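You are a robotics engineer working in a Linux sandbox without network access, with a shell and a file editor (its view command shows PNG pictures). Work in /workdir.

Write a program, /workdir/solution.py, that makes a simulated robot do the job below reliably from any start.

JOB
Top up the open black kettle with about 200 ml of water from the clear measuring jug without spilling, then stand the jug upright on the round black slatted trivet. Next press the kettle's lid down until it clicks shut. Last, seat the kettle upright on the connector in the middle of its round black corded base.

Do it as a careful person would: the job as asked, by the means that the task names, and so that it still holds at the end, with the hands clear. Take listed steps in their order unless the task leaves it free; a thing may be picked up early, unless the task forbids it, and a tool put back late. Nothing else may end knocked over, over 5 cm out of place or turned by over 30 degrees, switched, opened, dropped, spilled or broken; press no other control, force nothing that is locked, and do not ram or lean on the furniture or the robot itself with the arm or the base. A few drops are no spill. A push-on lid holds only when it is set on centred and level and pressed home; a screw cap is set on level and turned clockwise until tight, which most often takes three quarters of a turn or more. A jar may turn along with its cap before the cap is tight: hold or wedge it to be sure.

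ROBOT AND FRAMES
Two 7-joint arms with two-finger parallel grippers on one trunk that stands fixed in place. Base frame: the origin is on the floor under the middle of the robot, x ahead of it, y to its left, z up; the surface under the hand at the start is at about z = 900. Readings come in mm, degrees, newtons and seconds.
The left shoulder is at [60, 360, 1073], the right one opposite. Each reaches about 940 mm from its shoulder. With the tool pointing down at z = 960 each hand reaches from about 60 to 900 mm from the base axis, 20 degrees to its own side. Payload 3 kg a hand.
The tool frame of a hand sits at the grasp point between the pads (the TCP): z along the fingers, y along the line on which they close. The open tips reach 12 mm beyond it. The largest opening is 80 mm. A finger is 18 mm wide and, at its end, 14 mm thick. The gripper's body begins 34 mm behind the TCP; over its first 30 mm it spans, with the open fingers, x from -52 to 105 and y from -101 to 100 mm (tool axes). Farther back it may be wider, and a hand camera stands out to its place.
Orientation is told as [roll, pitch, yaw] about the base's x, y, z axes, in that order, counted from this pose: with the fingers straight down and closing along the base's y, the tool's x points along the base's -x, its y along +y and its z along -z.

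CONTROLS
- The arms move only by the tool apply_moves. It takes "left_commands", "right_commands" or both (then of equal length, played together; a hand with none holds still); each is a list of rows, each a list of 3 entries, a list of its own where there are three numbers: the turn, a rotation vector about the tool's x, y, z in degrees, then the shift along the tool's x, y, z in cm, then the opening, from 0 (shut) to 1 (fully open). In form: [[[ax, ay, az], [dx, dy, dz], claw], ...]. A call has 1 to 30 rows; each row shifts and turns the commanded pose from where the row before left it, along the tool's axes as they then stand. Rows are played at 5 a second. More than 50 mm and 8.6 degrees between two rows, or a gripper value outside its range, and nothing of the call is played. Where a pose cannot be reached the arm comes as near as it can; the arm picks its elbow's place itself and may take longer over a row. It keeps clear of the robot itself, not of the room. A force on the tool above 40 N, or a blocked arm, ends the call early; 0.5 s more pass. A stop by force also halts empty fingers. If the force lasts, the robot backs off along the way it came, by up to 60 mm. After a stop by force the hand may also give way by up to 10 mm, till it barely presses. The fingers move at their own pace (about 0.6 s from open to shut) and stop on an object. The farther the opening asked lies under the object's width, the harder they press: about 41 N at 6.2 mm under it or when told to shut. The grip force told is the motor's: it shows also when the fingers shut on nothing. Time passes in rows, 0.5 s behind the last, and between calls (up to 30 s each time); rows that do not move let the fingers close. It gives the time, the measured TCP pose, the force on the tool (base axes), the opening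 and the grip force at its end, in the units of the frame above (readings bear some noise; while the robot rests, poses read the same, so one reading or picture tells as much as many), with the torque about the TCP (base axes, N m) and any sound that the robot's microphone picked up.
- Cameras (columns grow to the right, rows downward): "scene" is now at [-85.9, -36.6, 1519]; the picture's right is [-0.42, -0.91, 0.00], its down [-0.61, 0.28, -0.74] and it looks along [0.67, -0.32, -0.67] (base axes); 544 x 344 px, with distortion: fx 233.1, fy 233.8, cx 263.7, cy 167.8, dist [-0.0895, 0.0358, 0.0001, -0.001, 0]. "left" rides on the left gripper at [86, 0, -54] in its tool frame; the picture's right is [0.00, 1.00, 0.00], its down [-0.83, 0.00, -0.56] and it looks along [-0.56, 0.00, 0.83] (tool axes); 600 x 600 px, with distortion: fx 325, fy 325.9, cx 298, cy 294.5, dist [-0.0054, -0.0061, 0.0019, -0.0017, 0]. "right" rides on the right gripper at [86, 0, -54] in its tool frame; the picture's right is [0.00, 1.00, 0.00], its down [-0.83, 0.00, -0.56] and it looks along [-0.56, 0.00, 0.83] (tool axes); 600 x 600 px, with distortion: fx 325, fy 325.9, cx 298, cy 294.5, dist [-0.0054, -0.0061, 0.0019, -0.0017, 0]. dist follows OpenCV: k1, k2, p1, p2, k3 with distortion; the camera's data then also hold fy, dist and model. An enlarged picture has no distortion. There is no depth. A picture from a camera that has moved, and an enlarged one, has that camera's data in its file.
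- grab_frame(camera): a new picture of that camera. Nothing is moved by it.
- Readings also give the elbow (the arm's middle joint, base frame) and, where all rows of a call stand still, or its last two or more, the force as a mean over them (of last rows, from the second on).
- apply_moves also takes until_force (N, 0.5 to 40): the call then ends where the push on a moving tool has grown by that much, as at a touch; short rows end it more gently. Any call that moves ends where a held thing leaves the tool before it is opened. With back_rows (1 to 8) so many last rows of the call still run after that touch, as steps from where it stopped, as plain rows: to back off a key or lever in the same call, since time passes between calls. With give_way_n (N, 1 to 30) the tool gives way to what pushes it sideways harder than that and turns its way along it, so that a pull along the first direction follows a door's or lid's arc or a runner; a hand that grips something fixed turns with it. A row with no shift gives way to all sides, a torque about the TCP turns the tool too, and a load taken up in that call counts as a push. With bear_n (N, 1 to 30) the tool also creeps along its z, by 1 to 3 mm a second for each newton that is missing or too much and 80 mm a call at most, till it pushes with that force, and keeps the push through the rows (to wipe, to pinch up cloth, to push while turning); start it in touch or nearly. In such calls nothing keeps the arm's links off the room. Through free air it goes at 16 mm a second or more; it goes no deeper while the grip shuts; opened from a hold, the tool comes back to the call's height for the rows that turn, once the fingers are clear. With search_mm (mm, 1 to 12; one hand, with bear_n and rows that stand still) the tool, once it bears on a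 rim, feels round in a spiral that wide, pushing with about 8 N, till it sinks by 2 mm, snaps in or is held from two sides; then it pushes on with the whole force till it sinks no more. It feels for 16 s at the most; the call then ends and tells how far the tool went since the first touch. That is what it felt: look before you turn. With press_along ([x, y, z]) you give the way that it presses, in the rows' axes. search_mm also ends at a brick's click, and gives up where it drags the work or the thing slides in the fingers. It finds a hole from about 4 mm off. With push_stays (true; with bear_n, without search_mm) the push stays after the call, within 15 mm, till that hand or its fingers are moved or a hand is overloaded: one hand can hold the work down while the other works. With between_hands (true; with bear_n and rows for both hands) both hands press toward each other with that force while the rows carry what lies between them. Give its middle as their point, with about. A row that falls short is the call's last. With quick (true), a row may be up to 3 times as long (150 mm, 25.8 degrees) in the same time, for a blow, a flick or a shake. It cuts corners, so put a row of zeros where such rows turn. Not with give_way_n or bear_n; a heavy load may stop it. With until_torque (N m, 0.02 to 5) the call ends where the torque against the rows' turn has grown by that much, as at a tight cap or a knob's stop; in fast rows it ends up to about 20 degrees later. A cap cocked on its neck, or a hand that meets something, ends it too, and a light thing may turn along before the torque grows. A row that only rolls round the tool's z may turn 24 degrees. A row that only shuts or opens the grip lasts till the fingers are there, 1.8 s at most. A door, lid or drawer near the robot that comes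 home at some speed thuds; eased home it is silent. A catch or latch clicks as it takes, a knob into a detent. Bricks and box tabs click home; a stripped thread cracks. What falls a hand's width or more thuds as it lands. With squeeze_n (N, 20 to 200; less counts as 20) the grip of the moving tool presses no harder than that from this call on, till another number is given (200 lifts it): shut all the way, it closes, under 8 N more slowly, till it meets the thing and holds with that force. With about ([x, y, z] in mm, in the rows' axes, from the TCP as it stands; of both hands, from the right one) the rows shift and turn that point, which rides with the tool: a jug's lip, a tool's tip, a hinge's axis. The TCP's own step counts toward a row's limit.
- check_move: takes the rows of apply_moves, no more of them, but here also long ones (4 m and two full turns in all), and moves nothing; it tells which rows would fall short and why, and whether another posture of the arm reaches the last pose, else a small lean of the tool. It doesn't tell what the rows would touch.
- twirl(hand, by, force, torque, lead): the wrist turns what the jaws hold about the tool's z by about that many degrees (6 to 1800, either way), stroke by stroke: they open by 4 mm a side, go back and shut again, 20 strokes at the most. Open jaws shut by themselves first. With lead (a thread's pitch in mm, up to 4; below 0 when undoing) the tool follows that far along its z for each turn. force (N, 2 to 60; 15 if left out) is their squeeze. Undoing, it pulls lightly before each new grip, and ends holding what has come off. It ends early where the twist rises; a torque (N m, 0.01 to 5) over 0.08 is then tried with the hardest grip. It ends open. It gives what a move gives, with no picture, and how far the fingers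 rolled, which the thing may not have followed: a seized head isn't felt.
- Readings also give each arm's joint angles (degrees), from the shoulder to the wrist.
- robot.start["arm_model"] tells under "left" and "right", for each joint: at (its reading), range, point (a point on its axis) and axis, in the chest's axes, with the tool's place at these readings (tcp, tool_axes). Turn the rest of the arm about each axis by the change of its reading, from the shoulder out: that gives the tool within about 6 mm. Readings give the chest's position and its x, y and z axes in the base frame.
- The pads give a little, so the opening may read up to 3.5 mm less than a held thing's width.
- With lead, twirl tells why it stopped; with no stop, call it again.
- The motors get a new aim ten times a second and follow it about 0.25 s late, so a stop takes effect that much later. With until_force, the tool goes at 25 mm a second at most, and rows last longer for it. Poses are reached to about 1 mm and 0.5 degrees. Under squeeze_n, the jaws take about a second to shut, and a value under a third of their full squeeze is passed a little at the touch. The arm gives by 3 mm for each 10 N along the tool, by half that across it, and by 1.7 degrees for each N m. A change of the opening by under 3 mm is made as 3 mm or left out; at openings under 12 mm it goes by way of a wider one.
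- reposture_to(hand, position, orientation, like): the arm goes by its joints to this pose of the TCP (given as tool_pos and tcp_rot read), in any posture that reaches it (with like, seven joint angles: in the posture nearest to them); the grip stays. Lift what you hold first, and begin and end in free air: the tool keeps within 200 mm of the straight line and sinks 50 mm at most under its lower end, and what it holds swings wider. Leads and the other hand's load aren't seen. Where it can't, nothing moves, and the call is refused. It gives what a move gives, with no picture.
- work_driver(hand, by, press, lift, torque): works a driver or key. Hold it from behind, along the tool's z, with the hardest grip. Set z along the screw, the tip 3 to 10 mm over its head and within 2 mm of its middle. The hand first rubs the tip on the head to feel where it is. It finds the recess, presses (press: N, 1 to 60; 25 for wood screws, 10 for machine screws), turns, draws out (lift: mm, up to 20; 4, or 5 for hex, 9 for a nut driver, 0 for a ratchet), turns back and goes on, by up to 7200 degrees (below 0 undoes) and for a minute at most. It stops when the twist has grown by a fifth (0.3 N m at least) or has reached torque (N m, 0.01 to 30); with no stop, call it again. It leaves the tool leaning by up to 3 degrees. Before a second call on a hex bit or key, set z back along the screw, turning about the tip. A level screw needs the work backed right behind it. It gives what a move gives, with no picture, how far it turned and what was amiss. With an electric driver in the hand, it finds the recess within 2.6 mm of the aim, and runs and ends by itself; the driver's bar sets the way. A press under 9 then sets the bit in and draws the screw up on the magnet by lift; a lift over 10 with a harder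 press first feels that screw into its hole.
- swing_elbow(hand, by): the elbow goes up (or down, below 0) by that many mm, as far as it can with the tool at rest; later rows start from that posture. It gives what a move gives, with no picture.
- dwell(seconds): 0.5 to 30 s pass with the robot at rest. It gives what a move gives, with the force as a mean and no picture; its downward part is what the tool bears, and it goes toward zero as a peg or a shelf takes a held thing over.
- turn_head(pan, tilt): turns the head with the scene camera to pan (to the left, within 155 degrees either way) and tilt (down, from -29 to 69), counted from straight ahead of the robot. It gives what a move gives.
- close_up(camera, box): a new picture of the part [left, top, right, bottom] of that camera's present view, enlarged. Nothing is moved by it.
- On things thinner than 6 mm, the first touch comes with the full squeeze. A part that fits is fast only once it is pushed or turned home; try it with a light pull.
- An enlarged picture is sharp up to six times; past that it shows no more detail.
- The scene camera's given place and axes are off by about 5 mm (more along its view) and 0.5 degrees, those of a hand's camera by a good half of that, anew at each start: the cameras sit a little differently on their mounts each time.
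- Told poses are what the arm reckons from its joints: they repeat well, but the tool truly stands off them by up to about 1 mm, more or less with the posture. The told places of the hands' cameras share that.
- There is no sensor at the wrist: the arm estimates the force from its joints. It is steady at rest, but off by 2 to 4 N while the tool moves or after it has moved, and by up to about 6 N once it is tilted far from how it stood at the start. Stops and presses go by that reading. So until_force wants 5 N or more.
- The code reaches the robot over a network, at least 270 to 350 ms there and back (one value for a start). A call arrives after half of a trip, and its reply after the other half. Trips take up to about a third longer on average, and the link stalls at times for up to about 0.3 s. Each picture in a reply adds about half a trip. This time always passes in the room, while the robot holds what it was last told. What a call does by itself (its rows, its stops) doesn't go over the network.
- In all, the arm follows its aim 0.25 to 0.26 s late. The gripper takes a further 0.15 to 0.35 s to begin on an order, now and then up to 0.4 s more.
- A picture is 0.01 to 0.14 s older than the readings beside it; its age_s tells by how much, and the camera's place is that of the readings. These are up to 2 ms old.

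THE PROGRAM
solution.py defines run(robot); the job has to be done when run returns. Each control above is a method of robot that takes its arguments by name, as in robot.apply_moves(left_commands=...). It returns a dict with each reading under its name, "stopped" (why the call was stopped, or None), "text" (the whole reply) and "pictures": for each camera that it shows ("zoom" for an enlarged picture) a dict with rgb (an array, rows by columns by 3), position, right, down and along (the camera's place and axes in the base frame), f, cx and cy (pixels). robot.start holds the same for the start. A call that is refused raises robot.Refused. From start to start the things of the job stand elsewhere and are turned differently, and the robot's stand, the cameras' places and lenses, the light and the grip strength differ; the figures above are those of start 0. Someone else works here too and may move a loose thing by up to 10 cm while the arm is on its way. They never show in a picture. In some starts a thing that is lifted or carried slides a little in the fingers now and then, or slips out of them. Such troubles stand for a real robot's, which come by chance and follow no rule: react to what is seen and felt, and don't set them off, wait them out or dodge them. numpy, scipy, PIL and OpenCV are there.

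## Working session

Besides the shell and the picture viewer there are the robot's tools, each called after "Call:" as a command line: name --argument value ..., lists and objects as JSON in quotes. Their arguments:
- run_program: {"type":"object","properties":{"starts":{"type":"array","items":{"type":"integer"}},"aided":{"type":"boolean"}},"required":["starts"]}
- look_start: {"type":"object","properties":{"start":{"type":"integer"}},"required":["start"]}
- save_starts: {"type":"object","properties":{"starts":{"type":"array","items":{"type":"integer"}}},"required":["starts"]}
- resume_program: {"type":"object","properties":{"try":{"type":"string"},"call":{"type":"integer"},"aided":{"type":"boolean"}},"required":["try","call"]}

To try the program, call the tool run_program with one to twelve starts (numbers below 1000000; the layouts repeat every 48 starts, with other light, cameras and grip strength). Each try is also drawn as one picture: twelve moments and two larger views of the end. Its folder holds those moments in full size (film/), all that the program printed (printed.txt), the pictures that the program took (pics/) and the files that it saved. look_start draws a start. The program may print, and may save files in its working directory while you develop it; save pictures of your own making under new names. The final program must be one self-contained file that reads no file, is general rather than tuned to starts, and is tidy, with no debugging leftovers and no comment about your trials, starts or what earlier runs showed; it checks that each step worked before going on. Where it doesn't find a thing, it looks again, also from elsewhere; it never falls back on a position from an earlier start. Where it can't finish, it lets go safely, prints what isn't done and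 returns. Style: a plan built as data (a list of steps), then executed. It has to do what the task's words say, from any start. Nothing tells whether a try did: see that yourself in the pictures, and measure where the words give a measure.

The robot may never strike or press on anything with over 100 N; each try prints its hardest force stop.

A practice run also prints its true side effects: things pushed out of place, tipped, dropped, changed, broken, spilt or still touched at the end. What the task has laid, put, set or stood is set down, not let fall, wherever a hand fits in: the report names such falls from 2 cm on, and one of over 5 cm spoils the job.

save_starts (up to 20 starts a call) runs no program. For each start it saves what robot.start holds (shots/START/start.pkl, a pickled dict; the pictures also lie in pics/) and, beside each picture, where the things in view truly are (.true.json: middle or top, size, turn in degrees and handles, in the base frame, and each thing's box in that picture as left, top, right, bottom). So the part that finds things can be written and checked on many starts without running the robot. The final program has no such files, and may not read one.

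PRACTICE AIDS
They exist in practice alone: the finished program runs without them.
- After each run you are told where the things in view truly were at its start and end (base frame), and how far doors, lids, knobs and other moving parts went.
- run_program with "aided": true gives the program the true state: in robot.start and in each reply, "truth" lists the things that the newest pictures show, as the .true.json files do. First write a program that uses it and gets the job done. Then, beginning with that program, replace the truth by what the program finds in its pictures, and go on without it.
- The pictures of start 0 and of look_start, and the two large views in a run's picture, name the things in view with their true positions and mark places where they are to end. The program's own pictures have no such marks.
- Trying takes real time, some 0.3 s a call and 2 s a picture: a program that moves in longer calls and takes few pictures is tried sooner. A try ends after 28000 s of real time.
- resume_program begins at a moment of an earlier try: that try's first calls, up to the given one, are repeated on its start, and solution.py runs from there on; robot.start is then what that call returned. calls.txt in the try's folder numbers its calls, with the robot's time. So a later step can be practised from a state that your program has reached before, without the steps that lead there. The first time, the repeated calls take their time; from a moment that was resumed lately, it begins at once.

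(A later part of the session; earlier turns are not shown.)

```bash
cd /workdir; ls; cat src/f_job.py
```

```text
V.py
__pycache__
bh.py
bj.py
bk.py
build.sh
bundle.py
bw.py
cb.py
cords.py
cords2.py
cords3.py
crop.py
dev
dv.py
ed.py
ed.sh
fing0.py
fing1.py
fing2.py
fitc.py
gam.py
hobs.json
hobs.py
koff.py
lg.sh
mont.py
old
pics
runs
shots
shp.py
sm.sh
solution.py
src
start0
tab.py
taps.json
tb.py
tb2.py
tb3.py
tc.py
tcan.py
tdbg.py
tdbg2.py
th.py
th2.py
tk.py
tk2.py
tk3.py
tl.py
toff.out
toff.py
toff2.out
toff3.out
tplan.py
truths.py
ts.py
tside.py
tside2.py
tstage.py
tstat.py
tv1.py
tv2.py
unused.py
v
why.py
# ---------------------------------------------------------------- the job

Approach = namedtuple("Approach", "name hand grip route")
REST = np.array([-40.0, -25, 0, 110, 0, 95, 0])
SURVEYS = [{"right": (340, -290, 1400), "left": (370, 150, 1430)},
           {"right": (400, -150, 1420), "left": (500, 330, 1420)},
           {"right": (330, -420, 1380), "left": (430, 40, 1440)}]
STEEP, SLANTING = (55, 70, 85), (28, 42, 56)
DISCS = tuple(SEATS)
ROOMY = 4


def worth(approach):
    return approach.route.ease - approach.route.cost


def slid_to(slide):
    return pose_at(slide.route.ways[2][-1])


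class Job:
    """What is known of the scene, and the moves that the steps are made of."""

    def __init__(self, robot):
        self.body = Body(robot)
        self.mounts, self.things = {}, {}
        self.hob = None
        self.in_use = ["kettle", "jug", "trivet", "base"]
        self.lid_open = True
        self.hand = self.held = self.taken = self.grip = None
        self.first_fill = None

    # Looking

    def view(self, hand):
        picture = self.body.call("grab_frame", camera=hand)["pictures"][hand]
        if hand not in self.mounts:
            self.mounts[hand] = true_mount([picture, self.body.robot.start["pictures"][hand]], self.body.width(hand))
        view = View(picture, self.mounts[hand])
        view.hide([carry(self.body.tool(hand), solid) for solid in hand_solids(self.body.width(hand))])
        view.hide_balls(self.arm(OTHER[hand]))
        return view

    def shape(self, name):
        return SHAPES[name if name != "kettle" else "open kettle" if self.lid_open else "shut kettle"]

    def raised(self, name):
        return self.things[name][2, 3] > COUNTER + 8

    def fits(self, name, views, anywhere=False):
        """Fits of a thing, the likeliest first, on the whole worktop or round where it was last seen."""
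        shape, leeway = self.shape(name), LEEWAY[name]
        if anywhere:
            fits = search(shape, leeway, views, *(WORKTOP + self.hob[:2]), COUNTER)
        else:
            was = pose([*self.things[name][:2, 3], COUNTER]) if name in DISCS else self.things[name]
            if name == "kettle" and self.raised(name):
                leeway, views = LEEWAY["raised kettle"], [view.past(SHAPES["base"], self.things["base"]) for view in views]
            unmoved = settle(shape, leeway, was, views)
            fits = sorted([unmoved, *search(shape, leeway, views, was[:2, 3] - 120, was[:2, 3] + 120, was[2, 3])],
                          key=lambda fit: merit(fit) + 0.1 * (fit is unmoved), reverse=True)
        return [fit for fit in fits if self.may_be(name, fit[0], views)]

    def may_be(self, name, t, views):
        """Tells a thing from the dark hob, and the base from the trivet."""
        if t[0, 3] > self.hob[0] and t[1, 3] < self.hob[1]:
            return False
        if name == "base" and "trivet" in self.things and math.dist(t[:2, 3], self.things["trivet"][:2, 3]) < 90:
            return False
        return name not in DISCS or (stripes_on(t, views) > 0.06) == (name == "trivet")

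    def find(self, name, views, anywhere=False):
        """Notes where a thing stands, if it is surely seen."""
        sure = [t for t, share, count in self.fits(name, views, anywhere) if share > 0.65 and count > 40]
        if sure:
            self.things[name] = sure[0]
        return bool(sure)

    def survey(self):
        """Finds the hob, as the kitchen's landmark, and the things in use from high above, from one place after another.

        Returns the last views.
        """
        missing = list(self.in_use)
        for places in SURVEYS:
            for hand, place in places.items():
                room, now = self.room(hand, self.arm(OTHER[hand])), self.body.joints(hand)
                goals = room.postures(pose(place, about(1, 12) @ TOOL_DOWN))
                self.body.take_posture(room, *sorted(goals, key=lambda q: np.linalg.norm(q - now))[:3])
            views = [self.view(hand) for hand in places]
            if self.hob is None:
                hob, share, _ = search(SHAPES["hob"], LEEWAY["hob"], views, (340, -600), (760, -100), COUNTER)[0]
                self.hob = hob[:3, 3] if share > 0.6 else None
            if self.hob is not None:
                missing = [name for name in missing
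                           if not (name in self.things and self.find(name, views) or self.find(name, views, True))]
            if not missing:
                return views
        raise Trouble("not found: " + ", ".join(missing))

    def watch(self, hand, name, slopes, clear_of=NO_BALLS, screen=NO_BALLS):
        """Takes a hand to where its camera has a good view of a thing."""
        other = self.arm(OTHER[hand])
        room = self.room(hand, np.vstack([other + [0, 0, 0, 50], clear_of]))
        height = {"jug": 100, "kettle": 130}.get(name, 20)
        lookouts = room.lookouts(self.body.joints(hand), name, carry(self.things[name], ring(80, height, 8)),
                                 [330, 450, 620], slopes, screen if len(screen) else other)
        if not self.body.take_posture(self.room(hand, other), *lookouts[:10]):
            self.rest(hand)

    def look_at(self, name):
        """Finds a thing anew, from close by, or else from above."""
        hand = "left" if self.things[name][1, 3] > -50 else "right"
        self.watch(hand, name, STEEP)
        if not self.find(name, [self.view(hand)]):
            self.survey()

    def confirm(self, name, hands, within=18):
        """Makes sure that a thing still stands where it was seen. Returns the views that it went by."""
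        views = [self.view(hand) for hand in hands]
        for t, share, _ in self.fits(name, views)[:1]:
            if share > 0.4 and apart(t, self.things[name]) < within:
                self.things[name] = t
                return views
        raise Trouble(f"the {name} is not where it was")

    def stays(self, name):
        """Whether the thing that the load is meant for shows no sign of having been moved. If it was, notes where to."""
        views, was = [self.view(OTHER[self.hand]).past(self.shape(self.held), self.load())], self.things[name]
        t, share, count = refine(self.shape(name), was, views, [4, 4, 0, 0, 0, 0 if name in DISCS else 2])
        if share > 0.7 and count > 60 and apart(t, was) > 7:
            self.things[name] = t
        elif share < 0.5 and count > 25 and not self.find(name, views) and share < 0.25:
            raise Trouble(f"the {name} is not where it was")
        if name == "kettle":
            share, count = open_lid_in(views, self.things[name])
            if share < 0.28 and count > 20:
                raise Trouble("the lid is not seen standing open")
        return apart(was, self.things[name]) < 7

    def feel_grip(self, needed=True):
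        """Measures how the held thing lies in the fingers. Returns the holding hand's view."""
        if not self.body.grips(self.hand):
            raise Trouble(f"the {self.held} is not in the hand")
        views = [self.view(hand) for hand in ([self.hand] if self.held == "jug" else [self.hand, OTHER[self.hand]])]
        tool = self.body.tool(self.hand)
        t, share = in_hand(self.shape(self.held), self.held, self.taken, self.grip, tool, views)
        if share > 0.25:
            self.grip = np.linalg.inv(t) @ tool
        elif needed:
            raise Trouble(f"the {self.held} is not to be seen in the hand")
        return views[0]

    def check_grip(self):
        """Measures how the held thing lies in the fingers, and makes sure that it is not on its way out of them."""
        self.feel_grip()
        if math.dist(self.grip[:3, 3], self.taken[:3, 3]) > 9:
            raise Trouble(f"the {self.held} has slid in the fingers")

    def kettle_views(self):
        """Two slanting views of the kettle, which is measured in them."""
        for hand in OTHER:
            self.watch(hand, "kettle", SLANTING)
        return self.confirm("kettle", list(OTHER), 50)

    def look_at_lid(self):
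        self.lid_open = True
        share, count = open_lid_in(self.kettle_views(), self.things["kettle"])
        self.lid_open = share > 0.42 or count < 10

    def kettle_in_seat(self):
        """How far the kettle stands from its seat in the base, which it may have pushed a little."""
        views = [view.past(self.shape("kettle"), self.things["kettle"]) for view in self.kettle_views()]
        base, share, count = refine(SHAPES["base"], self.things["base"], views, [8, 8, 0, 0, 0, 0], (14, 9, 7, 5, 4, 3))
        if share > 0.6 and count > 30:
            self.things["base"] = base
        return self.things["kettle"][:3, 3] - seat_on(self.things, "base")

    # Planning

    def arm(self, hand):
        return swept_by(hand, self.body.joints(hand)[None])

    def room(self, hand, other_arm=NO_BALLS, things=None):
        things = things or {name: t for name, t in self.things.items() if name != self.held}
        if self.held and self.hand != hand:
            things = {**things, self.held: self.load()}
        return Room(hand, room_posts(things, self.lid_open), room_blocks(self.hob), other_arm)

    def load(self):
        return self.body.tool(self.hand) @ np.linalg.inv(self.grip)

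    def approaches(self, name, hands, grips, legs_for, lift, things):
        """Hands, grips and routes to take a thing and go on by the legs for that grip, the best first."""
        found = []
        for hand in hands:
            room = self.room(hand, things=things)
            for grip in grips:
                first = backed(place_of(things[name]), grip, REACH_IN)
                found += [Approach(name, hand, grip, route)
                          for route in routes(room, room.postures(pose_at(first) @ grip, [name]), first,
                                              taking_legs(name, grip, lift) + legs_for(grip))]
        return sorted(found, key=worth, reverse=True)

    def for_pouring(self, things):
        return self.approaches("jug", ["right"], POURING_GRIPS,
                               lambda grip: pouring_legs(things, swivelled(grip, 10), (-8, 10)), HOVER, things)

    def for_standing(self, things):
        return self.approaches("jug", list(OTHER), POURING_GRIPS, lambda grip: trivet_legs(things, grip), HOVER, things)

    def for_seating(self, things):
        return self.approaches("kettle", ["left"], CARRYING_GRIPS, lambda grip: seating_legs(things, grip), HOVER, things)

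    def slides(self, name):
        """A few different ways to slide a thing toward where it is handy."""
        def legs_for(grip):
            return sliding_legs(name, grip, lambda p: ways_to_handy(name, self.hob, p),
                                lambda p: awkwardness(name, self.hob, p))

        chosen = []
        for slide in self.approaches(name, list(OTHER), SLIDING_GRIPS[name], legs_for, 0, self.things):
            if all(apart(slid_to(slide), slid_to(other)) > 50 for other in chosen):
                chosen.append(slide)
        return chosen[:8]

    def arrange(self, names, approaches_for):
        """Slides things about, if need be, until there is a roomy approach. Returns the approaches that there are then."""
        def ease(approaches):
            return min(approaches[0].route.ease, ROOMY + 2) if approaches else 0

        def promise(slide):
            before, after = self.things[slide.name], slid_to(slide)
            gain = awkwardness(slide.name, self.hob, place_of(before)) - awkwardness(slide.name, self.hob, place_of(after))
            return 10 * (ease(approaches_for({**self.things, slide.name: after})) - ease(now)) + gain + slide.route.ease / 2

        now = approaches_for(self.things)
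        for _ in range(5):
            if ease(now) > ROOMY:
                break
            slides = [slide for name in names if not self.raised(name) for slide in self.slides(name)]
            promises = [promise(slide) for slide in slides]
            if max(promises, default=0) < 10:
                break
            self.slide(slides[np.argmax(promises)])
            now = approaches_for(self.things)
        return now

    # Moving

    def rest(self, hand):
        if not self.body.take_posture(self.room(hand, self.arm(OTHER[hand])), REST, REST + [25, 15, 0, 0, 0, 0, 0]):
            raise Trouble(f"no free way for the {hand} arm")

    def make_way(self, hand, swept):
        """Gets the other arm out of the way of this one."""
        if gap_to_balls(self.arm(OTHER[hand]), swept) < 50:
            self.rest(OTHER[hand])

    def go(self, hand, route, legs):
        """Brings an arm to the start of a route, with the other one clear of its first legs."""
        self.make_way(hand, swept_by(hand, np.vstack(route.trail[:legs + 1])))
        for in_the_way in (OTHER[hand], hand, None):
            if self.body.take_posture(self.room(hand, self.arm(OTHER[hand])), route.trail[0][0]):
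                return
            if in_the_way:
                self.rest(in_the_way)
        raise Trouble(f"no free way for the {hand} arm")

    def reach(self, approaches):
        """Brings an open hand before a thing's handle, and has a last look at the thing. Returns that hand's view."""
        if not approaches:
            raise Trouble("it is out of reach")
        name, hand, grip, route = approaches[0]
        self.body.set_claw(hand, 0.7)
        self.go(hand, route, 2)
        if name == "kettle":
            self.watch(OTHER[hand], name, SLANTING, swept_by(hand, np.vstack(route.trail[:3])))
        views = self.confirm(name, [hand, OTHER[hand]] if name == "kettle" else [hand])
        self.hand, self.taken, self.grip = hand, grip, grip
        return views[0]

    def take(self, name, lift):
        """Grips the thing that the hand has reached for, and lifts it a little."""
        place = place_of(self.things[name])
        grip = np.linalg.inv(pose_at(place)) @ self.things[name] @ self.grip
        self.body.follow(self.hand, grip, [backed(place, grip, REACH_IN - 10), place], 15)
        self.body.set_claw(self.hand, 0.0)
        if not 4 < self.body.width(self.hand) < 32:
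            raise Trouble(f"the fingers missed the {name}'s handle")
        self.held = name
        self.body.follow(self.hand, grip, [moved(place, lift * UP)], 8)

    def plan(self, legs):
        """The route with the load that suits all the legs, or at least the first two."""
        room, q = self.room(self.hand), self.body.joints(self.hand)
        slack = 12 - room.ease(q, legs[0].touching, self.held, legs[0].load, legs[0].bulk)
        for count in (len(legs), 2):
            for route in routes(room, [q], place_of(self.load()), legs[:count], -4, slack):
                return route
        raise Trouble(f"no free way with the {self.held}")

    def advance(self, legs):
        """Follows the first of the legs."""
        route = self.plan(legs)
        self.make_way(self.hand, swept_by(self.hand, np.vstack(route.trail[:3]), legs[0].load))
        self.body.follow(self.hand, self.grip, [place_of(self.load()), *route.ways[0]], 15)

    def bring(self, legs_for, goal):
        """Brings the load to another thing, which the free hand watches, as it may be moved meanwhile."""
        for _ in range(4):
            legs = legs_for(self.things, self.grip)
            trail = self.plan(legs).trail
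            self.watch(OTHER[self.hand], goal, SLANTING,
                       swept_by(self.hand, np.vstack(trail[:3]), legs[0].load) + [0, 0, 0, 20],
                       swept_by(self.hand, trail[1][-1:], legs[0].load))
            if self.stays(goal):
                self.advance(legs_for(self.things, self.grip))
                if self.stays(goal):
                    return
        raise Trouble(f"the {goal} does not stay in its place")

    def set_down(self, spot):
        """Brings the load close over a spot, measuring it anew on the way, lowers it until it is borne, and lets go."""
        for height in (26, 17):
            self.feel_grip(needed=False)
            self.body.follow(self.hand, self.grip, [np.r_[spot + height * UP, place_of(self.load())[3], 0]], 8)
        self.body.shift(self.hand, -20 * UP, 1.5, until_force=13)
        place = place_of(self.load())
        if place[2] > spot[2] + 14:
            self.body.shift(self.hand, 30 * UP, 5)
            raise Trouble(f"something is in the way under the {self.held}")
        self.things[self.held] = pose_at([*place[:4], 0])
        self.let_go()

    def let_go(self):
        """Opens the fingers and draws them back. Until they are clear of the handle, the hand counts as engaged."""
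        self.held = None
        self.body.set_claw(self.hand, 0.7)
        tool = self.body.tool(self.hand)
        try:
            self.body.shift(self.hand, -REACH_IN * tool[:3, 2])
        except Trouble:
            if math.dist(self.body.tool(self.hand)[:3, 3], tool[:3, 3]) < REACH_IN / 2:
                raise
        self.hand = None

    def slide(self, approach):
        """Slides a thing over the counter with its handle raised a little, or carries it low where a drag would swivel it."""
        name, (start,), (goal,) = approach.name, *approach.route.ways[1:3]
        self.reach([approach])
        self.take(name, 14 if abs(approach.grip[2, 1]) > 0.9 else 4)
        self.advance(sliding_legs(name, self.grip, lambda p: [[np.r_[goal[:2], p[2], p[3] + goal[3] - start[3], 0]]]))
        self.put_down(self.load()[:2, 3])
        self.look_at(name)

    def put_down(self, spot):
        """Lets a thing sink back to the height that it was taken from, at a spot close by, and lets go."""
        place = np.r_[spot, self.things[self.held][2, 3], place_of(self.load())[3], 0]
        self.body.follow(self.hand, self.grip, [place], 3)
        self.things[self.held] = pose_at(place)
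        self.let_go()

    def free_hands(self):
        """Puts what is held back where it was taken from, unless it is only being slid."""
        if self.held and self.body.grips(self.hand):
            home, now = self.things[self.held][:3, 3], self.load()[:3, 3]
            if math.dist(home[:2], now[:2]) < 55 and now[2] < home[2] + 1.5 * HOVER:
                self.put_down(home[:2])
            elif now[2] < home[2] + 20:
                self.put_down(now[:2])
            else:
                self.advance(placing_legs(self.held, home, self.grip, DISCS))
                self.set_down(home)
        if self.hand:
            self.let_go()
```

```bash
cd /workdir; cat src/g_steps.py; cat src/e_robot.py
```

```text
# ---------------------------------------------------------------- the steps

WANTED = 200.0
ATTEMPTS = 5


def find_things(job):
    views = job.survey()
    if job.lid_open:
        share, count = open_lid_in(views, job.things["kettle"])
        if share < 0.8 or count < 12:
            job.look_at_lid()


def reach_lid(job, over, turns, legs_for):
    """Brings a hand, pointing down, to a point over the kettle. Returns that hand and its ways on from there."""
    kettle, found = job.things["kettle"], []
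    for hand, turn in itertools.product(OTHER, turns):
        room = Room(hand, room_posts(job.things, False), room_blocks(job.hob))
        first = place_of(kettle @ pose_at([*over, turn, 0]))
        starts = job.room(hand).postures(pose_at(first) @ LID_GRIP, count=6)
        found += [Approach("kettle", hand, LID_GRIP, route) for route in routes(room, starts, first, legs_for(kettle))]
    if not found:
        raise Trouble("the lid is out of reach")
    _, hand, _, route = max(found, key=lambda a: worth(a) - 0.01 * math.dist(a.route.trail[0][0], job.body.joints(a.hand)))
    job.go(hand, route, len(route.ways))
    job.watch(OTHER[hand], "kettle", SLANTING, swept_by(hand, np.vstack(route.trail)))
    job.confirm("kettle", list(OTHER))
    job.hand = hand
    return hand, [part.ways(route.place)[0] for part in legs_for(job.things["kettle"])]


def open_lid(job):
    """The lid should stand open. If it has fallen shut, it is lifted by its knob."""
    if job.lid_open:
        return
    hand, (down, arc, _) = reach_lid(job, (-12, 0, 290), [0], opening_legs)
    job.body.follow(hand, LID_GRIP, down, 10)
    job.body.set_claw(hand, 0.0)
    if job.body.grips(hand):
        job.body.follow(hand, LID_GRIP, arc, 5, until_force=12)
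    job.let_go()
    job.look_at_lid()
    if not job.lid_open:
        raise Trouble("the lid does not come up")


def tip_jug(job, tilt):
    """Tips the jug over the kettle, and back. Returns the water that the tilt it got to has left in it."""
    kettle, yaw = job.things["kettle"], place_of(job.load())[3]

    def tip(tilts, speed):
        job.body.follow(job.hand, job.grip, [pouring_place(kettle, yaw, t) for t in tilts], speed)

    job.check_grip()
    try:
        tip([20, 35, 44], 20)
        for aim in (50, tilt - 3, tilt):
            job.feel_grip()
            tip(np.linspace(place_of(job.load())[4], aim, 4)[1:], 4)
        job.body.call("dwell", seconds=4)
        job.feel_grip()
        return np.interp(place_of(job.load())[4], *STAYS_IN_JUG)
    finally:
        if job.body.grips(job.hand):
            tip([48], 15)
            job.body.call("dwell", seconds=1)
            tip([35, 20], 20)


def pour(job):
    open_lid(job)
    view = job.reach(job.arrange(["jug", "kettle"], job.for_pouring))
    if job.first_fill is None:
        fill, clearness = water_in(job.things["jug"], view, WANTED - 30, 3 * WANTED)
        if clearness < 0.1:
            raise Trouble("the water level is not to be seen")
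        job.first_fill = fill
    job.take("jug", HOVER)
    job.check_grip()
    rest = aim = max(job.first_fill - WANTED, 0)
    for _ in range(3):
        job.bring(pouring_legs, "kettle")
        expected = tip_jug(job, np.interp(aim, *STAYS_IN_JUG[::-1, ::-1]))
        job.advance(gauging_legs(job.things, job.grip))
        job.body.call("dwell", seconds=2)
        view = job.feel_grip()
        seen, clearness = water_in(job.load(), view, 0, job.first_fill + 30)
        left = max(expected, seen) if clearness > 0.2 else expected
        if left < rest + 30:
            print(f"Poured about {job.first_fill - left:.0f} ml.")
            return
        aim = max(expected - (left - rest), 0)
    raise Trouble("too little water has left the jug")


def jug_on_trivet(job):
    return job.raised("jug") and math.dist(job.things["jug"][:2, 3], job.things["trivet"][:2, 3]) < 30


def stand_jug(job):
    if not job.held and not jug_on_trivet(job):
        job.reach(job.arrange(["jug"], job.for_standing))
        job.take("jug", HOVER)
        job.check_grip()
    if job.held:
        hand = job.hand
        job.bring(trivet_legs, "trivet")
        job.set_down(seat_on(job.things, "trivet"))
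        jug, share, _ = refine(SHAPES["jug"], job.things["jug"], [job.view(hand)], [20, 20, 3, 1, 1, 3])
        if share < 0.4 or apart(jug, job.things["jug"]) > 18:
            raise Trouble("the jug is not seen standing on the trivet")
    job.in_use = ["kettle", "base"]


def shut_lid(job):
    body = job.body
    hand, (down, swing, press, up) = reach_lid(job, (105, 0, 370), range(0, 360, 45), shutting_legs)
    body.set_claw(hand, 0.0)
    body.follow(hand, LID_GRIP, down, 15)
    body.follow(hand, LID_GRIP, swing, 6)
    body.call("dwell", seconds=1)
    pressed = body.follow(hand, LID_GRIP, press, 4, until_force=10)
    job.lid_open = not pressed or body.tool(hand)[2, 3] - job.things["kettle"][2, 3] > 243
    body.follow(hand, LID_GRIP, up, 15)
    job.let_go()
    if job.lid_open:
        raise Trouble("the lid did not shut")


def kettle_seated(job):
    """Whether the kettle has sunk into the middle of its base. If it stays high though centred, the seat is not free."""
    off = job.kettle_in_seat()
    aside, high = math.hypot(*off[:2]), off[2] > 5
    if high and aside < 8:
        raise Impasse("the kettle stands on the middle of its base, but does not sink onto the connector")
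    return aside < 12 and not high


def seat_kettle(job):
    if not job.raised("kettle"):
        job.look_at("base")
    elif kettle_seated(job):
        return
    job.reach(job.arrange(["kettle"], job.for_seating))
    job.take("kettle", HOVER)
    job.check_grip()
    job.bring(seating_legs, "base")
    job.set_down(seat_on(job.things, "base"))
    job.in_use = []
    if not kettle_seated(job):
        raise Trouble("the kettle stands off the middle of its base")


def clear_hands(job):
    job.free_hands()
    for hand in OTHER:
        job.rest(hand)


PLAN = [
    ("find the jug, the kettle, the trivet and the base", find_things),
    ("pour 200 ml from the jug into the kettle", pour),
    ("stand the jug on the trivet", stand_jug),
    ("press the kettle's lid shut", shut_lid),
    ("seat the kettle on its base", seat_kettle),
    ("take the hands clear", clear_hands),
]


def attempt(job, what, step, times):
    """Tries a step, after any trouble with empty hands and a new look round. Returns whether it worked."""
    for again in range(times):
        try:
            if again:
                job.free_hands()
                find_things(job)
            step(job)
            return True
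        except Exception as trouble:
            print(f"Trouble while trying to {what}: {trouble}.")
            if isinstance(trouble, Impasse):
                break
    return False


def run(robot):
    job, to_do = Job(robot), list(PLAN)
    while to_do and attempt(job, *to_do[0], ATTEMPTS):
        to_do.pop(0)
    if to_do and attempt(job, *to_do[-1], 2):
        to_do.pop()
    print("Not done: " + "; ".join(what for what, _ in to_do) + "." if to_do else "Done.")
# ---------------------------------------------------------------- the robot

class Body:
    """The robot's moves, each checked for having come about."""

    def __init__(self, robot):
        self.robot, self.reply = robot, robot.start
        self.claw = {"left": 1.0, "right": 1.0}

    def call(self, name, **arguments):
        try:
            reply = getattr(self.robot, name)(**arguments)
        except self.robot.Refused as refusal:
            if name != "dwell":
                self.call("dwell", seconds=0.5)
            raise Trouble(f"{name} was refused: {refusal}")
        if "left_tool_pos" in reply:
            self.reply = reply
        return reply

    def joints(self, hand):
        return np.array(self.reply[hand + "_joint angles"], float)

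    def tool(self, hand):
        turn = Rotation.from_euler("xyz", self.reply[hand + "_tcp_rot"], degrees=True).as_matrix()
        return pose(self.reply[hand + "_tool_pos"], turn @ TOOL_DOWN)

    def width(self, hand):
        return self.reply[hand + "_grip_width"]

    def grips(self, hand):
        return self.claw[hand] == 0 and self.width(hand) > 4

    def play(self, hand, tools, **options):
        """Plays one row for each tool pose. Returns whether a touch that was asked for ended it."""
        chain = np.array([self.tool(hand), *tools])
        rows = [[turn_between(np.eye(4), d).tolist(), (d[:3, 3] / 10).tolist(), self.claw[hand]]
                for d in np.linalg.inv(chain[:-1]) @ chain[1:]]
        for i in range(0, len(rows), 30):
            reply = self.call("apply_moves", **{hand + "_commands": rows[i:i + 30]}, **options)
            if "out of reach" in reply["text"]:
                raise Trouble(f"the {hand} hand fell short")
            if reply["stopped"]:
                if "until_force" in options and "asked" in reply["text"]:
                    return True
                raise Trouble(f"the {hand} hand was stopped: {reply['stopped']}")
        return False

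    def follow(self, hand, grip, places, speed=25.0, **options):
        """Takes the frame that the tool rides on through places, at up to `speed` mm a row."""
        start = self.tool(hand) @ np.linalg.inv(grip)
        points = np.vstack([place_of(start), places])
        points[0, 3] = points[1, 3] + wrap(points[0, 3] - points[1, 3])
        fine = np.vstack([points[:1]] + [np.linspace(a, b, 25)[1:] for a, b in zip(points, points[1:])])
        tools = pose_at(fine) @ grip
        shifts = np.linalg.norm(np.diff(tools[:, :3, 3], axis=0), axis=1)
        turns = np.linalg.norm(np.diff(fine[:, 3:], axis=0), axis=1)
        along = np.r_[0, np.cumsum(np.maximum(shifts, 5.5 * turns) + 1e-9)]
        roll = turn_between(pose_at(points[0]), start)
        count = math.ceil(max(along[-1], 5.5 * np.linalg.norm(roll)) / speed) + 2
        calls = math.ceil(count / 28)
        count = math.ceil(count / calls) + 2
        pace = np.minimum(np.minimum(np.arange(1, count + 1), np.arange(count, 0, -1)), 3)
        for k in range(calls):
            share = (k + np.cumsum(pace) / pace.sum()) / calls
            frames = pose_at(np.column_stack([np.interp(share * along[-1], along, c) for c in fine.T]))
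            frames[:, :3, :3] = frames[:, :3, :3] @ Rotation.from_rotvec(np.outer(1 - share, roll), True).as_matrix()
            if self.play(hand, frames @ grip, **options):
                return True
        return False

    def shift(self, hand, by, speed=15.0, **options):
        count = math.ceil(np.linalg.norm(by) / speed)
        return self.play(hand, [pose(by * (i + 1) / count) @ self.tool(hand) for i in range(count)], **options)

    def set_claw(self, hand, opening):
        self.claw[hand] = opening
        self.play(hand, [self.tool(hand)] * 2)

    def take_posture(self, room, *goals):
        """Goes to the first of some postures that there is a way to. Returns whether it got to one."""
        paths = (room.path(self.joints(room.hand), goal) for goal in goals)
        return any(path and all(self.swing(room.hand, q) for q in path) for path in paths)

    def swing(self, hand, goal):
        """Moves the joints straight to a posture, in stretches short enough to keep to that line."""
        start = self.joints(hand)
        for q in np.linspace(start, goal, math.ceil(abs(goal - start).max() / 45 - 0.02) + 1)[1:]:
            tool = tool_at(hand, q)
            angles = Rotation.from_matrix(tool[:3, :3] @ TOOL_DOWN).as_euler("xyz", degrees=True)
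            try:
                reply = self.call("reposture_to", hand=hand, position=tool[:3, 3].tolist(), orientation=angles.tolist(),
                                  like=q.tolist())
            except Trouble:
                return False
            if reply["stopped"]:
                raise Trouble(f"the {hand} arm was stopped: {reply['stopped']}")
            if math.dist(links(self.joints(hand))[1], links(q)[1]) > 80:
                return False
        return True
```

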